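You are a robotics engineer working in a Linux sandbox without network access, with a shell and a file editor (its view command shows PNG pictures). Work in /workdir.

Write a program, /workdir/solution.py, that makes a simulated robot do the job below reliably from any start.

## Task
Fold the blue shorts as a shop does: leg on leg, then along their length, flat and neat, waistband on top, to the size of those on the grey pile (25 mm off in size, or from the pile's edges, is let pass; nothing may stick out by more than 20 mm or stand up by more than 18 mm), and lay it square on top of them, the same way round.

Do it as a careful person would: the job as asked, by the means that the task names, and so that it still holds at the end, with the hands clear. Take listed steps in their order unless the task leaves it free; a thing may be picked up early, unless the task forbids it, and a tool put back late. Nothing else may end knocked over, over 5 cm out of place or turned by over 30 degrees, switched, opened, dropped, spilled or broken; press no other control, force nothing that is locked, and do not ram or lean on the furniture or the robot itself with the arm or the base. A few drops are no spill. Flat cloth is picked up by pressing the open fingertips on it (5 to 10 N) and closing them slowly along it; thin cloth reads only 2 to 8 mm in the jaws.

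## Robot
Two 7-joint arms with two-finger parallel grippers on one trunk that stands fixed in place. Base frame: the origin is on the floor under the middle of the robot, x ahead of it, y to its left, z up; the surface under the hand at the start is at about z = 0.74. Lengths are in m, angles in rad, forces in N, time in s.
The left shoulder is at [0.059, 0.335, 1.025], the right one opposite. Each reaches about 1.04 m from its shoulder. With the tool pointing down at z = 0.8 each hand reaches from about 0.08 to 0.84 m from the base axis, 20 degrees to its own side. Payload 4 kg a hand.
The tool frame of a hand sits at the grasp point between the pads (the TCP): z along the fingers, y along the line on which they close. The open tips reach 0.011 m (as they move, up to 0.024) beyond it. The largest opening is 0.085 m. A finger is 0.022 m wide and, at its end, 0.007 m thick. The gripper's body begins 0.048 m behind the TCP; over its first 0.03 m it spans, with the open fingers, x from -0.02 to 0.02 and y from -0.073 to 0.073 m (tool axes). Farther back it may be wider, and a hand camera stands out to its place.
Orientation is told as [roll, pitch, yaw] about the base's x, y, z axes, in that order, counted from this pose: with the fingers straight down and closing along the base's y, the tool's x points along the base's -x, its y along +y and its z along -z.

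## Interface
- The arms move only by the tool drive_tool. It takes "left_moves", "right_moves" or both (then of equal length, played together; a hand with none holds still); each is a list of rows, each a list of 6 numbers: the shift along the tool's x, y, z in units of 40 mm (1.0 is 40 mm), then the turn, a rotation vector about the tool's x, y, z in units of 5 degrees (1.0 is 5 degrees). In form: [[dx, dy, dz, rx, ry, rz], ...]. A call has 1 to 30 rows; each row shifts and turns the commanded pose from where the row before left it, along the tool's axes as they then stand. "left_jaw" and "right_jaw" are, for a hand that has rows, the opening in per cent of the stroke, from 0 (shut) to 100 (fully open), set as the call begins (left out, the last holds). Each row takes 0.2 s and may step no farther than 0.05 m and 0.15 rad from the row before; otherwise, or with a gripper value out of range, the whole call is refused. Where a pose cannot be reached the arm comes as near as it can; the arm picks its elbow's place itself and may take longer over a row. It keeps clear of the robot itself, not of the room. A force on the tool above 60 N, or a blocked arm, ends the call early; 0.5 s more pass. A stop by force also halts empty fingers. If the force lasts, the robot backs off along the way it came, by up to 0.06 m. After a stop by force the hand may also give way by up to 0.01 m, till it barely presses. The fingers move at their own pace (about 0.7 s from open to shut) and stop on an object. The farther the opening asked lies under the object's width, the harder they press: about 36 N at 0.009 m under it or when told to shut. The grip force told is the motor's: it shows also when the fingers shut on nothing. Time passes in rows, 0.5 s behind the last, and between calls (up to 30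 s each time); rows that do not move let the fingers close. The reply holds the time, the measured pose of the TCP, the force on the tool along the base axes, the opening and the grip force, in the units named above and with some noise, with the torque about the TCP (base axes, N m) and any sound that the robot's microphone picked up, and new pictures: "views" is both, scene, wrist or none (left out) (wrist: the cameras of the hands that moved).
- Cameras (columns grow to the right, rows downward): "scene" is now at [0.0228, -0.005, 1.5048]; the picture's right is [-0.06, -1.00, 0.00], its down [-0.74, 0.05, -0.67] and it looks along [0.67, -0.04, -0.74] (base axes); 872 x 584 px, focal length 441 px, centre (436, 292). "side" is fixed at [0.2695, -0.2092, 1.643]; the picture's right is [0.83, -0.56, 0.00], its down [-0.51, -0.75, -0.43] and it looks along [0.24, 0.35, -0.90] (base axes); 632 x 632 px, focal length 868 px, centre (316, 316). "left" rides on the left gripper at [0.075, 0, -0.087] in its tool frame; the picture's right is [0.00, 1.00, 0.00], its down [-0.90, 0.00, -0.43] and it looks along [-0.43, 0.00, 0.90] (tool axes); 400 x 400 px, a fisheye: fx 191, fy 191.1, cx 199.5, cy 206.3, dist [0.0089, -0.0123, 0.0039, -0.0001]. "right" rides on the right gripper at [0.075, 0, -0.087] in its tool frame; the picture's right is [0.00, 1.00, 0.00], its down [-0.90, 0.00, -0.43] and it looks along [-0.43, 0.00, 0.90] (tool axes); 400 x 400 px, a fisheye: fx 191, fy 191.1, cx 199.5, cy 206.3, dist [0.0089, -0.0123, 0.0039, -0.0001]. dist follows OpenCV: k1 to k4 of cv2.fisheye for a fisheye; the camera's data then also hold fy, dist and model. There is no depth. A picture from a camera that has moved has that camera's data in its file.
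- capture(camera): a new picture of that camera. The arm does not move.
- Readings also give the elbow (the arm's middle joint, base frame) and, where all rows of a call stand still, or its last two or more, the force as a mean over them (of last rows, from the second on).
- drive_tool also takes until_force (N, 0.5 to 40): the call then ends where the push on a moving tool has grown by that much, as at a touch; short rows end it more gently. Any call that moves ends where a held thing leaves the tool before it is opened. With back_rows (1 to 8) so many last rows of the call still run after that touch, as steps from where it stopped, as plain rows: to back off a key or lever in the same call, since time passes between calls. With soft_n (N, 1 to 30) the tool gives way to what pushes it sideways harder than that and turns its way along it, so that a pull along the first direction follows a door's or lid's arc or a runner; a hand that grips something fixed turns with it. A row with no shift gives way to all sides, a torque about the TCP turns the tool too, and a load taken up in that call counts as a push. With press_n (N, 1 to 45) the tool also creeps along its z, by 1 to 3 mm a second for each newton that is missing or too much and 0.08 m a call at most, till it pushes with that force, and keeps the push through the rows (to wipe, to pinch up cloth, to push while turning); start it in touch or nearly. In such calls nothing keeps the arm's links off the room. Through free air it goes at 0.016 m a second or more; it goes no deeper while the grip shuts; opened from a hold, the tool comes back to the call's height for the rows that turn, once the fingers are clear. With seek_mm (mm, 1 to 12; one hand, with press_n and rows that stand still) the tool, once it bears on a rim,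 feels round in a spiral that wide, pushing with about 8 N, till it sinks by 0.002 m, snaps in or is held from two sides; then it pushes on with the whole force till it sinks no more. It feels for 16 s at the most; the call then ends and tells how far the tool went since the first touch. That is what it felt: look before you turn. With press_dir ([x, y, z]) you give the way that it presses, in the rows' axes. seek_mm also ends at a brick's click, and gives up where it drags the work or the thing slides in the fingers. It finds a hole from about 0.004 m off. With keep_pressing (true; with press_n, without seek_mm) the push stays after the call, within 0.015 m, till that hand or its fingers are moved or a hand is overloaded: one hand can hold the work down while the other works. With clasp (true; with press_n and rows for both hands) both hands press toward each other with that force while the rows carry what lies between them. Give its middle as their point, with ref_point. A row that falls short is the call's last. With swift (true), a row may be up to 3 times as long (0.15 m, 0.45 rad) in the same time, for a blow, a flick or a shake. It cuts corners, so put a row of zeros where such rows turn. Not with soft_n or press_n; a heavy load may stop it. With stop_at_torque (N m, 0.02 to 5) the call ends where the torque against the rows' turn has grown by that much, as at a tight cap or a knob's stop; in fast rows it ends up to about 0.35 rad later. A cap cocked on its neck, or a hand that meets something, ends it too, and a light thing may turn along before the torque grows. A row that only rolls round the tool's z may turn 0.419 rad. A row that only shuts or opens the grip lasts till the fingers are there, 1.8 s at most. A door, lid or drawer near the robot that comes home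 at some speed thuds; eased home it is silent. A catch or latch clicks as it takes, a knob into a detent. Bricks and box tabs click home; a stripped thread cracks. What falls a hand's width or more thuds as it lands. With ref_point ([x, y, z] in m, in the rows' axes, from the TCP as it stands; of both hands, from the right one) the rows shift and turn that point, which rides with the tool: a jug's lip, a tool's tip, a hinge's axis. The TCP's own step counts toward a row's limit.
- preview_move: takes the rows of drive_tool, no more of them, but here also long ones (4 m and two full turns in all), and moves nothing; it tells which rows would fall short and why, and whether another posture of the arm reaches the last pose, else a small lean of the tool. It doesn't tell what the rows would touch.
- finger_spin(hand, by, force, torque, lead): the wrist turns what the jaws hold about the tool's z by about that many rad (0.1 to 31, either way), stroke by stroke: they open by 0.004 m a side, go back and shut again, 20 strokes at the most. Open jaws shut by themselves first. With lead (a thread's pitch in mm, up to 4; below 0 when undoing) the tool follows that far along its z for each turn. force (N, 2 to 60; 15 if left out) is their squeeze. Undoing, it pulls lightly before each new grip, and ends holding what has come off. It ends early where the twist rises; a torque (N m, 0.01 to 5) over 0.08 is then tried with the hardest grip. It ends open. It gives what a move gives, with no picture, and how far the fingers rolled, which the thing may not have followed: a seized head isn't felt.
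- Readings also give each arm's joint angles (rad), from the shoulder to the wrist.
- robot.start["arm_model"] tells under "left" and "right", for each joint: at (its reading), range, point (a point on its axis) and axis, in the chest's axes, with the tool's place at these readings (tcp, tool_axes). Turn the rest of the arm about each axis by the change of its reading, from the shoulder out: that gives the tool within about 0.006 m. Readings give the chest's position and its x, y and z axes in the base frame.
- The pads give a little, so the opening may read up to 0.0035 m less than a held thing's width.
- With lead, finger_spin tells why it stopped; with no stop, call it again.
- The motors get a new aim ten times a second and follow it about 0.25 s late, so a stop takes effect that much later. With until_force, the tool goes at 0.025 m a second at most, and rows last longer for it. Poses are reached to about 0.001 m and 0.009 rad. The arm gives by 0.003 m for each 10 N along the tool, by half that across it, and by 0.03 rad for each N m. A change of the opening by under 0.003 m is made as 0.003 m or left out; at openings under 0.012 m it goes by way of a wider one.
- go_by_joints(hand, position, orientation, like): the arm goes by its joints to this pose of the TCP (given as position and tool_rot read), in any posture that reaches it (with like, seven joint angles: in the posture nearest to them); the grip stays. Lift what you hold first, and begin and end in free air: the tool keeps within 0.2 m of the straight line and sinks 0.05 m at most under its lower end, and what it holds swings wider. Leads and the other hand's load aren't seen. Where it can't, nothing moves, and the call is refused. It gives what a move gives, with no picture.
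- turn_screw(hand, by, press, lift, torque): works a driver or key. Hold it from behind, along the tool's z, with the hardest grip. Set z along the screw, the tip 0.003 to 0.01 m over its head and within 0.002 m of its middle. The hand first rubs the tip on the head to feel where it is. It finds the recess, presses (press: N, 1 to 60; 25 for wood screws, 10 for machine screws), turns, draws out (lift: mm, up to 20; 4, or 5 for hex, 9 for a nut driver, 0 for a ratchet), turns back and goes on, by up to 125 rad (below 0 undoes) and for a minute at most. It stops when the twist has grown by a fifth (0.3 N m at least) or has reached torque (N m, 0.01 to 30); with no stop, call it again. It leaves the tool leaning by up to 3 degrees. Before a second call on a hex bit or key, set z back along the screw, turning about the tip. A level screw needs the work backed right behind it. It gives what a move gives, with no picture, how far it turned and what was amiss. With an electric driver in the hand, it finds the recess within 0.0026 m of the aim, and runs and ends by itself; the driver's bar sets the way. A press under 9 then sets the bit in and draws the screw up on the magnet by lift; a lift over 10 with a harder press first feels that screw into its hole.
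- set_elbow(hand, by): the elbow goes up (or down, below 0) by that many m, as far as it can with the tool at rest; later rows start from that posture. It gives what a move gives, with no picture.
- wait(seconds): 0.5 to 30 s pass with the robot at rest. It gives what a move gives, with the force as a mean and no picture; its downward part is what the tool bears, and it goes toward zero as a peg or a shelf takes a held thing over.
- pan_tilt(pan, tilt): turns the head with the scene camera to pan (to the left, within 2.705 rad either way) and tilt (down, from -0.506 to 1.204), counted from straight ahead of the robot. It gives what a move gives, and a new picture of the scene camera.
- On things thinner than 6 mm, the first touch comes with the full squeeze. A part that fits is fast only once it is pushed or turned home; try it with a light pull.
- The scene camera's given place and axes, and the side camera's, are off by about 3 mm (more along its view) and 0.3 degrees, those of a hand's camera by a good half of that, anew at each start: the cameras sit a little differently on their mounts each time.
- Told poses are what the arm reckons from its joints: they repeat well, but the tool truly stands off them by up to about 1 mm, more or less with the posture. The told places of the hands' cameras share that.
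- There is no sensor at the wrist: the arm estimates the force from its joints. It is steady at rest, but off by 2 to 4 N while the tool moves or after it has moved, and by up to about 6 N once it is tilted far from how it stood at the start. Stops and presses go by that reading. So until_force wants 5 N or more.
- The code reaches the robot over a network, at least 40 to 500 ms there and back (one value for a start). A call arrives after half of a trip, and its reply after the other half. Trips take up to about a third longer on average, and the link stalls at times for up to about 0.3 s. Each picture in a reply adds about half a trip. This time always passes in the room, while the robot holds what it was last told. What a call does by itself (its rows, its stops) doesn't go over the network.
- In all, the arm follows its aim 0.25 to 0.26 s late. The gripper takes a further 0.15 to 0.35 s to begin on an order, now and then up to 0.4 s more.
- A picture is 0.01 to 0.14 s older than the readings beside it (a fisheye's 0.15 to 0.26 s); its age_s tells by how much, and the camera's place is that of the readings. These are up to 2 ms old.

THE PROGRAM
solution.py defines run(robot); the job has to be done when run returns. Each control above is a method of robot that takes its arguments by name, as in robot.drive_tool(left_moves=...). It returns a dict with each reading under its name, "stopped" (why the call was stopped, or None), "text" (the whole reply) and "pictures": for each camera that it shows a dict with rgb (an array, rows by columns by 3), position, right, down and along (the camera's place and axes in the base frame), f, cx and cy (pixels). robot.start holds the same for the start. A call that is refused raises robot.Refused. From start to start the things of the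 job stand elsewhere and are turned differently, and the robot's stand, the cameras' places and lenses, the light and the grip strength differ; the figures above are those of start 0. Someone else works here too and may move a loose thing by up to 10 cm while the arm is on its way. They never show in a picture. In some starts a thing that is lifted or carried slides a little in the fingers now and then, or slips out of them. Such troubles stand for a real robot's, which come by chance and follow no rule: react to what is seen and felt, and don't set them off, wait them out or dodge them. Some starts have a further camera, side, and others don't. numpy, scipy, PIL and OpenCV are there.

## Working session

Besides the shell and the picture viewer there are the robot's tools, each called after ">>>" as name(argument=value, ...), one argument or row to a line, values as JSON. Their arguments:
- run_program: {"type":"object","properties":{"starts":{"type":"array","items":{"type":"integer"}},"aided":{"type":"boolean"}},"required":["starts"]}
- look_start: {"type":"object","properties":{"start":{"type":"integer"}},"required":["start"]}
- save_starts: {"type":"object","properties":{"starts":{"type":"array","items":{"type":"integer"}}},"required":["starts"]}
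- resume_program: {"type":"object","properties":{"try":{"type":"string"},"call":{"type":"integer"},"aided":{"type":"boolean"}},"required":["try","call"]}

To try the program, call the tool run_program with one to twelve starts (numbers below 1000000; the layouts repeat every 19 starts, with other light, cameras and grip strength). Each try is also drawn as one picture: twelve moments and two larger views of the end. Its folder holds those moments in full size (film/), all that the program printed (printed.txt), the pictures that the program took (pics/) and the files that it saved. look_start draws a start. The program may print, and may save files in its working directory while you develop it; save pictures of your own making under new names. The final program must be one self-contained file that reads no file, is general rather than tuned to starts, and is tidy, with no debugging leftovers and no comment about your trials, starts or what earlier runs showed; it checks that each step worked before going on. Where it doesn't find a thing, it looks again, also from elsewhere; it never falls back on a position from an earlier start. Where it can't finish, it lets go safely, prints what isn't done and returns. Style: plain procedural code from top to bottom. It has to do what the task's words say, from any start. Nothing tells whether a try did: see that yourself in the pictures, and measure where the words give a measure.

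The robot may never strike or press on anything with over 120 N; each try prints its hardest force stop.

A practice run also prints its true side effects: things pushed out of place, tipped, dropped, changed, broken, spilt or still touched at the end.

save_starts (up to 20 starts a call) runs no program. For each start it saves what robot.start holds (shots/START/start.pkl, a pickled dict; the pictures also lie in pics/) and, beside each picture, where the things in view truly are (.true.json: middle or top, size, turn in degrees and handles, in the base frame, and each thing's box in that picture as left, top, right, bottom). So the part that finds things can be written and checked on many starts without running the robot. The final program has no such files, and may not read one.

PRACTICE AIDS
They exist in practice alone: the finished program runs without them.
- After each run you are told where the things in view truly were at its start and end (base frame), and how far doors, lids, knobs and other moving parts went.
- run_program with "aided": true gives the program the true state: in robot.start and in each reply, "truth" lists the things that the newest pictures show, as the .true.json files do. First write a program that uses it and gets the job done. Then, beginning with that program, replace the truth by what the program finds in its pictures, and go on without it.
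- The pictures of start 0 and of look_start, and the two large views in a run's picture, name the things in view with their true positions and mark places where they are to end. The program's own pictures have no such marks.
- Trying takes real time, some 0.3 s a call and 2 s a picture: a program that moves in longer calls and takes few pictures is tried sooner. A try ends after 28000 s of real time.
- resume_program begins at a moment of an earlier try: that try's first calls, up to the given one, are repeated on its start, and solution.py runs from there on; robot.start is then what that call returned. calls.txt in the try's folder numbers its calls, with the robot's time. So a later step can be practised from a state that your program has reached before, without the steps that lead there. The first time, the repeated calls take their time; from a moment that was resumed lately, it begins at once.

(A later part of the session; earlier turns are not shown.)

View /workdir/dev/v.png

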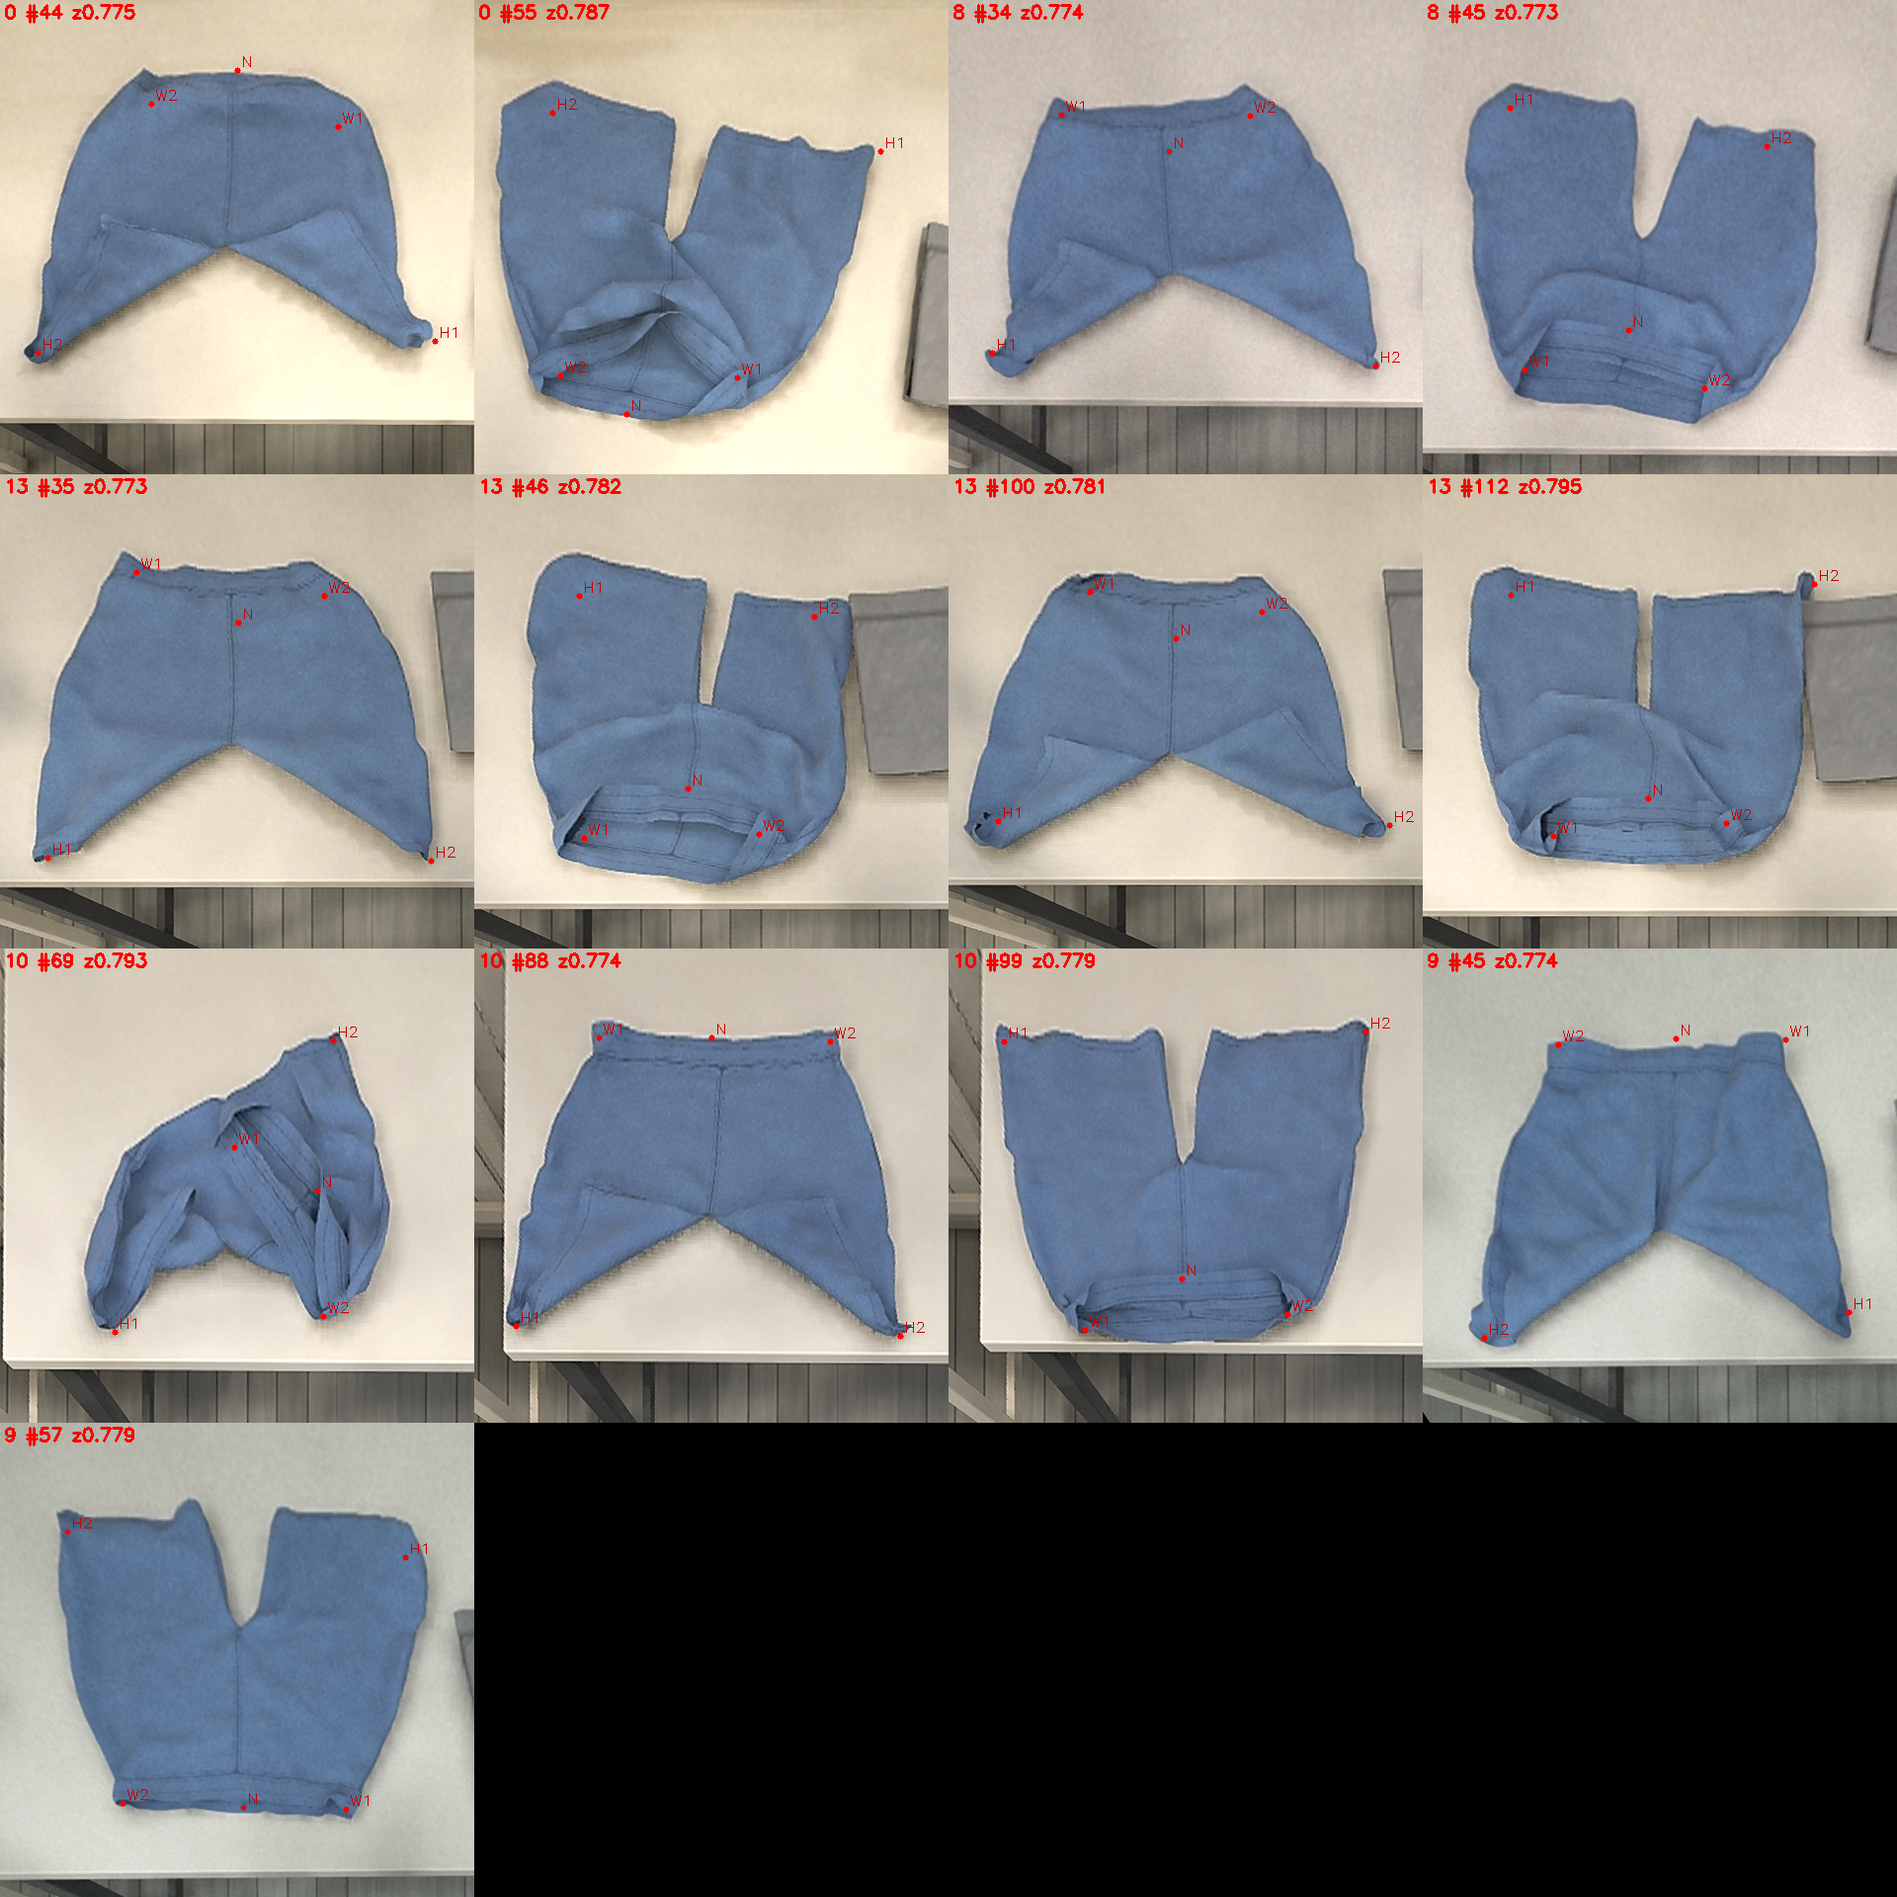

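```bash
cd /workdir; grep -h "STATE" runs/013_start*/log.txt | head -5; grep -h "TRUTH" runs/013_start0/log.txt | head -2 | cut -c1-300; PX=320 COLS=6 HALF=0.37 python3 dev/marks.py 013 "STATE .* 0\.1[4-9][0-9]* \[" 
```

```text
[6| 19.5|  24] STATE False 0.046 [0.637, -0.051, -0.75] 0.396
[35| 83.8| 607] STATE True 0.115 [0.651, 0.13, 0.031] 0.522
[47|110.8| 807] STATE True 0.167 [0.782, 0.115, 0.059] 0.996
[62|146.9|1092] STATE False 0.181 [0.782, 0.075, -0.008] 0.607
[91|213.4|1624] STATE True 0.157 [0.732, 0.008, -0.25] 0.996
[0|  0.0|   0]    TRUTH 0.829 0.2 [[0.429, 0.019, 0.748], [0.402, -0.095, 0.741], [0.562, -0.084, 0.742], [0.478, 0.045, 0.745]] [0.581, 0.02, 0.742] [[0.444, 0.074, 0.741], [0.361, -0.104, 0.741], [0.516, -0.177, 0.752], [0.615, 0.041, 0.742]]
[3| 16.5|  18]    TRUTH 0.829 0.2 [[0.429, 0.019, 0.748], [0.402, -0.095, 0.741], [0.562, -0.084, 0.742], [0.478, 0.045, 0.745]] [0.581, 0.02, 0.742] [[0.444, 0.074, 0.741], [0.361, -0.104, 0.741], [0.516, -0.177, 0.752], [0.615, 0.041, 0.742]]
```

View /workdir/dev/v.png

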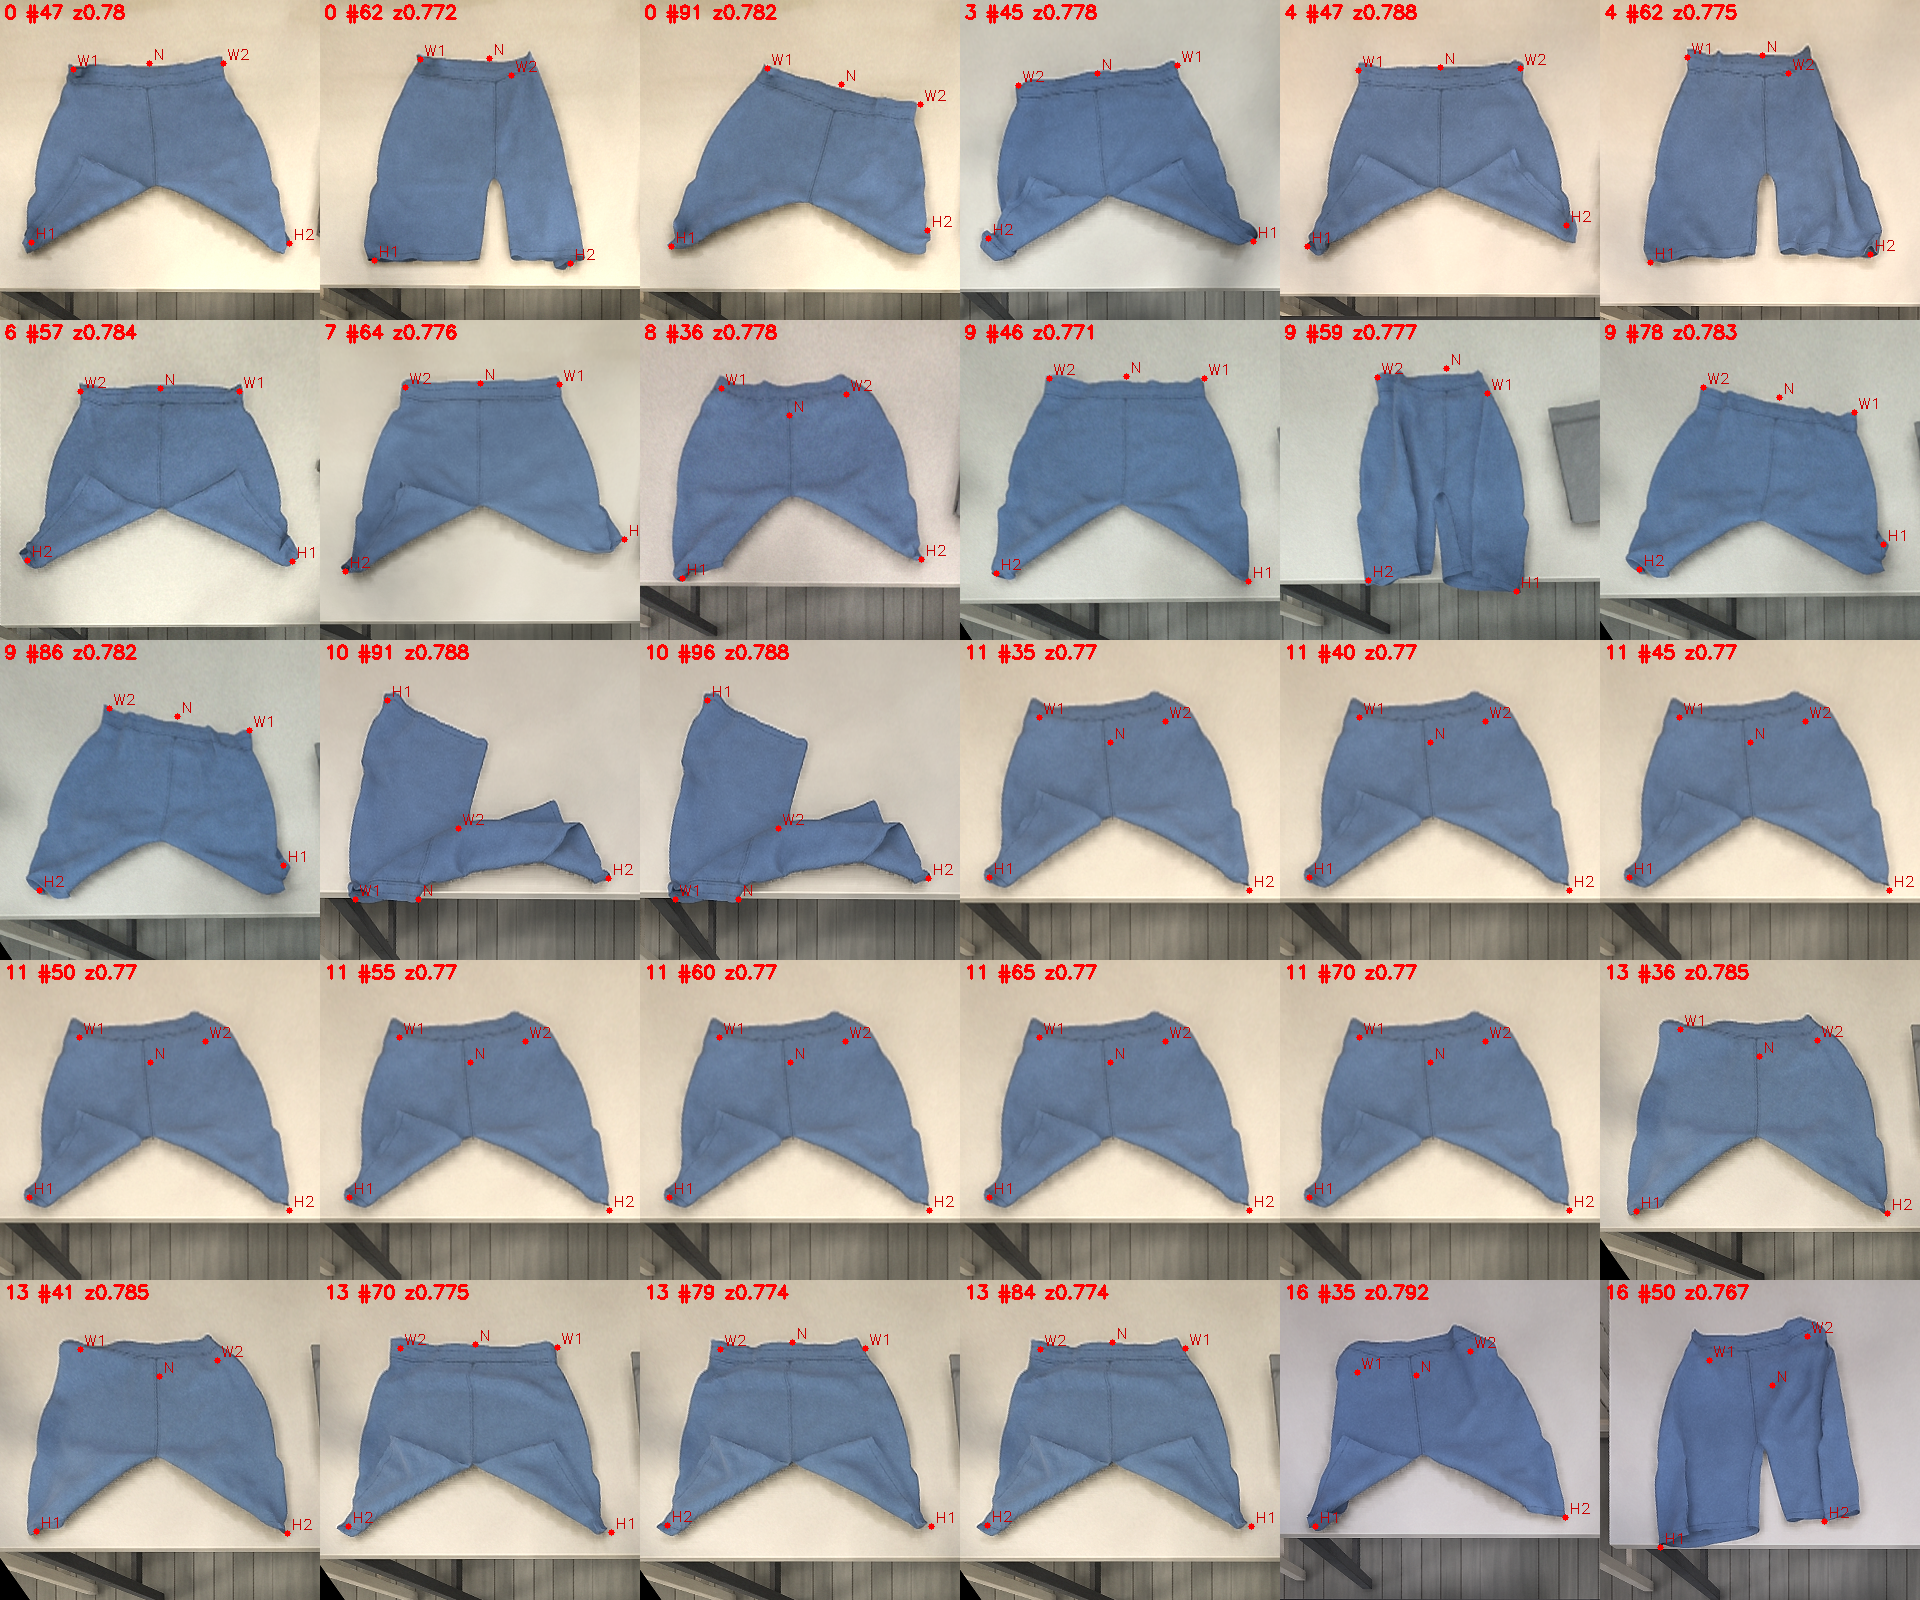

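```bash
cd /workdir; ls; ls dev; wc -l dev/p1.py dev/p2.py dev/p3.py dev/dbg.py; cat dev/dbg.py; cat dev/p1.py
```

```text
__pycache__
dev
pics
runs
shots
solution.py
start0
base.py
cam.py
clear.py
dbg.py
dry.py
e1.py
e2.py
e3.py
e4.py
e5.py
e6.py
e_arm.py
ends.py
fake.py
lays.py
lib0.py
lib1.py
lib2.py
lib3.py
m1.png
m2.png
marks.py
mont.py
motion.py
old2_p2.py
old2_p3.py
old_p1.py
old_p2.py
old_p3.py
p1.py
p2.py
p3.py
seq.py
stage.py
t_dry.py
t_e5.py
t_fit.py
t_flat.py
t_pile.py
t_pile2.py
t_pile3.py
t_pile4.py
t_table.py
t_x.py
v.png
v2.png
v3.png
x1.py
x2.py
  220 dev/p1.py
  370 dev/p2.py
  312 dev/p3.py
   26 dev/dbg.py
  928 total
import os, time
T0 = time.time()

def say(*a):
    with open('log.txt', 'a') as f:
        print('[%d|%5.1f|%4.0f]' % (STATE.get('n', 0), STATE.get('t', 0), time.time() - T0), *[np.round(np.asarray(x, float), 3).tolist() if isinstance(x, (np.ndarray, float, np.floating)) else x for x in a], file=f)

def log_reply(r):
    STATE['n'] = STATE.get('n', -1) + 1
    if r.get('pictures'):
        say('PIC')
        for o in r.get('truth') or []:
            if 'blue' in o['name']: STATE['T'] = o; say('   TRUTH', o['top_z'], o['lies_open'], o['own_corners'], o['neck'], o['corners'])
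            if 'grey' in o['name'] and o['centre'][2] > 0.756: STATE['P'] = np.array([*o['centre'][:2], np.radians(o['yaw'] + 90)])

def log_drive(r, poses, kw):
    say('  drive', len(list(poses.values())[0]), ' '.join('%s=%s' % (k[:7], v if isinstance(v, (str, bool, list)) else round(v)) for k, v in kw.items()), r['stopped'] or '', *[(h[0], np.round(AIM[h], 3).tolist(), r[h + '_force'], r[h + '_gripper_width'], np.round(r[h + '_joint angles'], 1)[[0, 2, 6]].tolist()) for h in poses])
    for l in r['text'].split('\n'):
        if 'reach' in l or 'sound' in l or 'clear' in l or 'short by' in l: say('     !', l)

class Done(Exception):
    pass

def start_number():
    return int(os.getcwd().split('start')[-1])
V = {}
import cv2
import numpy as np
from scipy.ndimage import map_coordinates
from scipy.optimize import minimize
from scipy.spatial.transform import Rotation as Rot

HANDS = ('left', 'right')
SIDE = {'left': 1., 'right': -1.}
SHOULDER = {'left': np.array([0.059, 0.335, 1.025]), 'right': np.array([0.059, -0.335, 1.025])}
HEAD = np.array([0.02, 0., 1.5])
DOWN = np.diag([1., -1., -1.])
TABLE_Z = 0.74
PILE_Z = TABLE_Z + 0.032

# Outlines run clockwise. The shorts' frame: origin in the middle of the waistband, legs along +x.
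MIRROR = np.array([1, -1])
SEAM = np.array([(0, .178), (.04, .18), (.10, .212), (.18, .245), (.27, .272), (.425, .305)])
INSEAM = np.array([(.455, .052), (.31, .027), (.282, .016), (.27, 0)])
HIPS = np.vstack([SEAM[4::-1] * MIRROR, SEAM[:5]])
HALF = np.vstack([[(0, 0)], INSEAM[::-1] * MIRROR, SEAM[::-1] * MIRROR, [(0, 0)]])
# Folded shorts about their middle: waistband at +x, the fold across the legs at -x, the seat at +y.
FOLDED = np.array([(.136, .155), (.131, -.045), (.086, -.047), (.064, -.06), (.062, -.136), (.046, -.153),
                   (-.10, -.139), (-.136, -.123), (-.135, .156), (.136, .155)])
NOTCH = 2.27    # the direction from the notch beside the waistband to the middle

# Pictures are mapped onto this grid, a view from straight above.
CELL = 0.002
GX, GY = np.meshgrid(np.arange(1.3, 0.0, -CELL), np.arange(1.0, -1.1, -CELL), indexing='ij')
GRID = np.stack([GX, GY], -1)

STATE = {}      # the newest readings
AIM = {}        # each hand's commanded pose: x, y, z, lean toward x, lean toward y, yaw
HELD = set()    # the hands that hold cloth
ROOM = {}       # the table's and the pile's places


class Lost(Exception):
    """A step did not work."""


class Spoiled(Lost):
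    """The shorts do not lie as the step needs them."""


# ---------------------------------------------------------------- plane geometry

def unit(v):
    v = np.asarray(v, float)
    return v / (np.linalg.norm(v, axis=-1, keepdims=True) + 1e-12)


def heading(a):
    return np.stack([np.cos(a), np.sin(a)], -1)


def angle(v):
    return np.arctan2(v[..., 1], v[..., 0])


def wrap(a):
    return (a + np.pi) % (2 * np.pi) - np.pi


def turned(P, a):
    return np.asarray(P) @ np.array([heading(a), heading(a + np.pi / 2)])


def placed(P, pose):
    return turned(P, pose[2]) + pose[:2]


def local(P, pose):
    return turned(np.asarray(P) - pose[:2], -pose[2])


def on_table(u, v):
    """The point u away from the robot and v to its left, along the table's edges."""
    return turned([u, v], ROOM['turn'])


def extreme(P, direction):
    s = P @ heading(direction)
    return P[s > s.max() - 0.004].mean(0)


def outward(P, p):
    """The direction in which the tip p of the point set P points."""
    return angle(p - P[np.linalg.norm(P - p, axis=1) < 0.05].mean(0))


def filled(P, p):
    """How much of a small circle round p the point set P fills: a quarter at a square corner."""
    return (np.linalg.norm(P - p, axis=1) < 0.045).sum() * CELL ** 2 / (np.pi * 0.045 ** 2)


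def bounds(P):
    return np.percentile(P, [0.1, 99.9], axis=0)


def inside(outline, p):
    """How far p lies inside the outline; below zero outside."""
    return cv2.pointPolygonTest(outline.astype(np.float32), (float(p[0]), float(p[1])), True)


def floor(p):
    """The height of what bears the cloth at p."""
    return PILE_Z if inside(FOLDED, local(p[:2], ROOM['pile'])) > -0.025 else TABLE_Z


# ---------------------------------------------------------------- seeing

def project(c, P):
    d = np.asarray(P, float) - c['position']
    x, y, z = d @ c['right'], d @ c['down'], d @ c['along']
    if c.get('model') == 'fisheye':
        r = np.hypot(x, y) + 1e-12
        t, k = np.arctan2(r, z), c['dist']
        s = t * (1 + k[0] * t ** 2 + k[1] * t ** 4 + k[2] * t ** 6 + k[3] * t ** 8) / r
        return np.stack([c['cx'] + c['f'] * x * s, c['cy'] + c['fy'] * y * s], -1)
    z = np.maximum(z, 1e-6)
    return np.stack([c['cx'] + c['f'] * x / z, c['cy'] + c['f'] * y / z], -1)


def from_above(c, z, image=None, border=0):
    px = project(c, np.dstack([GRID, np.full_like(GX, z)])).astype(np.float32)
    return cv2.remap(c['rgb'] if image is None else image, px[..., 0], px[..., 1], cv2.INTER_LINEAR, borderValue=border)


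def sample(image, P):
    return map_coordinates(image, [(GX[0, 0] - P[..., 0]) / CELL, (GY[0, 0] - P[..., 1]) / CELL], order=1, mode='nearest')


def area(mask):
    return mask.sum() * CELL ** 2


def blue(rgb):
    f = cv2.GaussianBlur(rgb, (0, 0), 0.8).astype(np.float32)
    return ((f[..., 2] - f[..., 0]) / (f[..., 2] + f[..., 0] + 12) > 0.13) & (f[..., 2] > f[..., 1])


def shorts_mask(c, z=TABLE_Z + 0.006):
    """Where the shorts lie: the largest blue patch, and those that a finger in the view may have cut off from it."""
    m = cv2.morphologyEx(blue(from_above(c, z)).astype(np.uint8), cv2.MORPH_OPEN, np.ones((3, 3), np.uint8))
    n, labels = cv2.connectedComponents(cv2.dilate(m, np.ones((31, 31), np.uint8)))
    return (m > 0) & (labels == np.argmax(np.bincount(labels[m > 0], minlength=n)))


def edge_points(outline):
    """Points along an outline, and their outward normals."""
    P, N = [], []
    for a, b in zip(outline[:-1], outline[1:]):
        n = max(1, round(np.linalg.norm(b - a) / 0.01))
        P += [a + (b - a) * (i + 0.5) / n for i in range(n)]
        N += [turned(unit(b - a), np.pi / 2)] * n
    return np.array(P), np.array(N)


def fit(image, outline, around, span, reach=0.015):
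    """The pose at which the image is brightest inside the outline and darkest outside, and that contrast."""
    P, N = edge_points(outline)
    mid = P.mean(0)
    image = image.astype(np.float32)
    coarse = cv2.GaussianBlur(image, (0, 0), 3)[::4, ::4]
    best = (-np.inf,)
    for a in around + np.radians(np.arange(-span, span + 1, 5)):
        kernel = np.zeros((121, 121), np.float32)
        for sign in (1, -1):
            i, j = np.round(60 - turned(P - mid - sign * reach * N, a) / (4 * CELL)).astype(int).T
            np.add.at(kernel, (i, j), sign / len(P))
        match = cv2.filter2D(coarse, -1, kernel, borderType=cv2.BORDER_REPLICATE)
        i, j = np.unravel_index(match.argmax(), match.shape)
        best = max(best, (match[i, j], *GRID[4 * i, 4 * j], a))
    soft = cv2.GaussianBlur(image, (0, 0), 2)

    def contrast(x, d):
        return sample(soft, placed(P - mid - d * N, x)) - sample(soft, placed(P - mid + d * N, x))

    simplex = best[1:] + np.vstack([np.zeros(3), np.diag([.008, .008, .04])])
    x = minimize(lambda x: -np.mean([contrast(x, k * reach) for k in (.25, .6, 1)]), simplex[0], method='Nelder-Mead',
                 options={'initial_simplex': simplex, 'xatol': 3e-4}).x
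    return np.array([*placed(-mid, x), x[2]]), contrast(x, max(reach, 0.008))


def find_table(c, heap):
    """The table's turn, and where its near and its left edge lie."""
    grey = np.log(cv2.GaussianBlur(c['rgb'].astype(np.float32).mean(2), (0, 0), 1.2) + 8)
    edges = np.hypot(cv2.Sobel(grey, cv2.CV_32F, 1, 0), cv2.Sobel(grey, cv2.CV_32F, 0, 1)) / 8
    edges, grey = from_above(c, TABLE_Z, edges, 1.), from_above(c, TABLE_Z, grey)
    ring = abs(np.linalg.norm(GRID - heap, axis=2) - 0.2) < 0.04
    plain = (edges < 0.018) & (grey > np.percentile(grey[ring], 70) - 0.55)
    n, labels = cv2.connectedComponents(cv2.morphologyEx(plain.astype(np.uint8), cv2.MORPH_OPEN, np.ones((7, 7), np.uint8)), connectivity=4)
    top = labels == 1 + np.argmax(np.bincount(labels[ring], minlength=n)[1:])
    soft = cv2.GaussianBlur(top.astype(np.float32), (0, 0), 3)
    rim = top & ~cv2.erode(top.astype(np.uint8), np.ones((3, 3), np.uint8)).astype(bool)
    P, N = GRID[rim], -unit(np.dstack([cv2.Sobel(soft, cv2.CV_32F, 0, 1), cv2.Sobel(soft, cv2.CV_32F, 1, 0)])[rim])

    def line(inward, least):
        n = heading(inward)
        votes, at = np.histogram((P - heap)[N @ n > 0.9] @ n, np.arange(-1.2, -least, 0.004))
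        votes = np.convolve(votes, [1, 2, 1], 'same')
        return votes.max(), at[votes.argmax()] + 0.002 + heap @ n

    turn = max(np.radians(np.arange(-70, 70, 0.5)), key=lambda a: line(a, 0.1)[0])
    return {'turn': turn, 'near': line(turn, 0.1)[1], 'left': -line(turn - np.pi / 2, 0.25)[1]}


def find_pile(c):
    """The pose of the grey pile in this picture, or None."""
    rgb = from_above(c, PILE_Z - 0.01)
    grey = np.log(rgb.astype(np.float32).mean(2) + 8)
    U = turned(GRID, -ROOM['turn'])
    seen = (abs(U[..., 0] - ROOM['near'] - 0.37) < 0.36) & (abs(U[..., 1] - ROOM['left'] + 0.75) < 0.73) & (rgb.max(2) > 0) & ~blue(rgb)
    if not seen.any():
        return None
    dark = np.median(grey[seen]) - grey
    pose, contrast = fit(np.where(seen & (dark < 1.3), np.clip(dark, -0.3, 0.8), 0), FOLDED, ROOM['turn'], 45, 0.006)
    say('pile', pose, np.percentile(contrast, 30), STATE.get('P'))
    return pose if np.percentile(contrast, 30) > 0.08 else None
```

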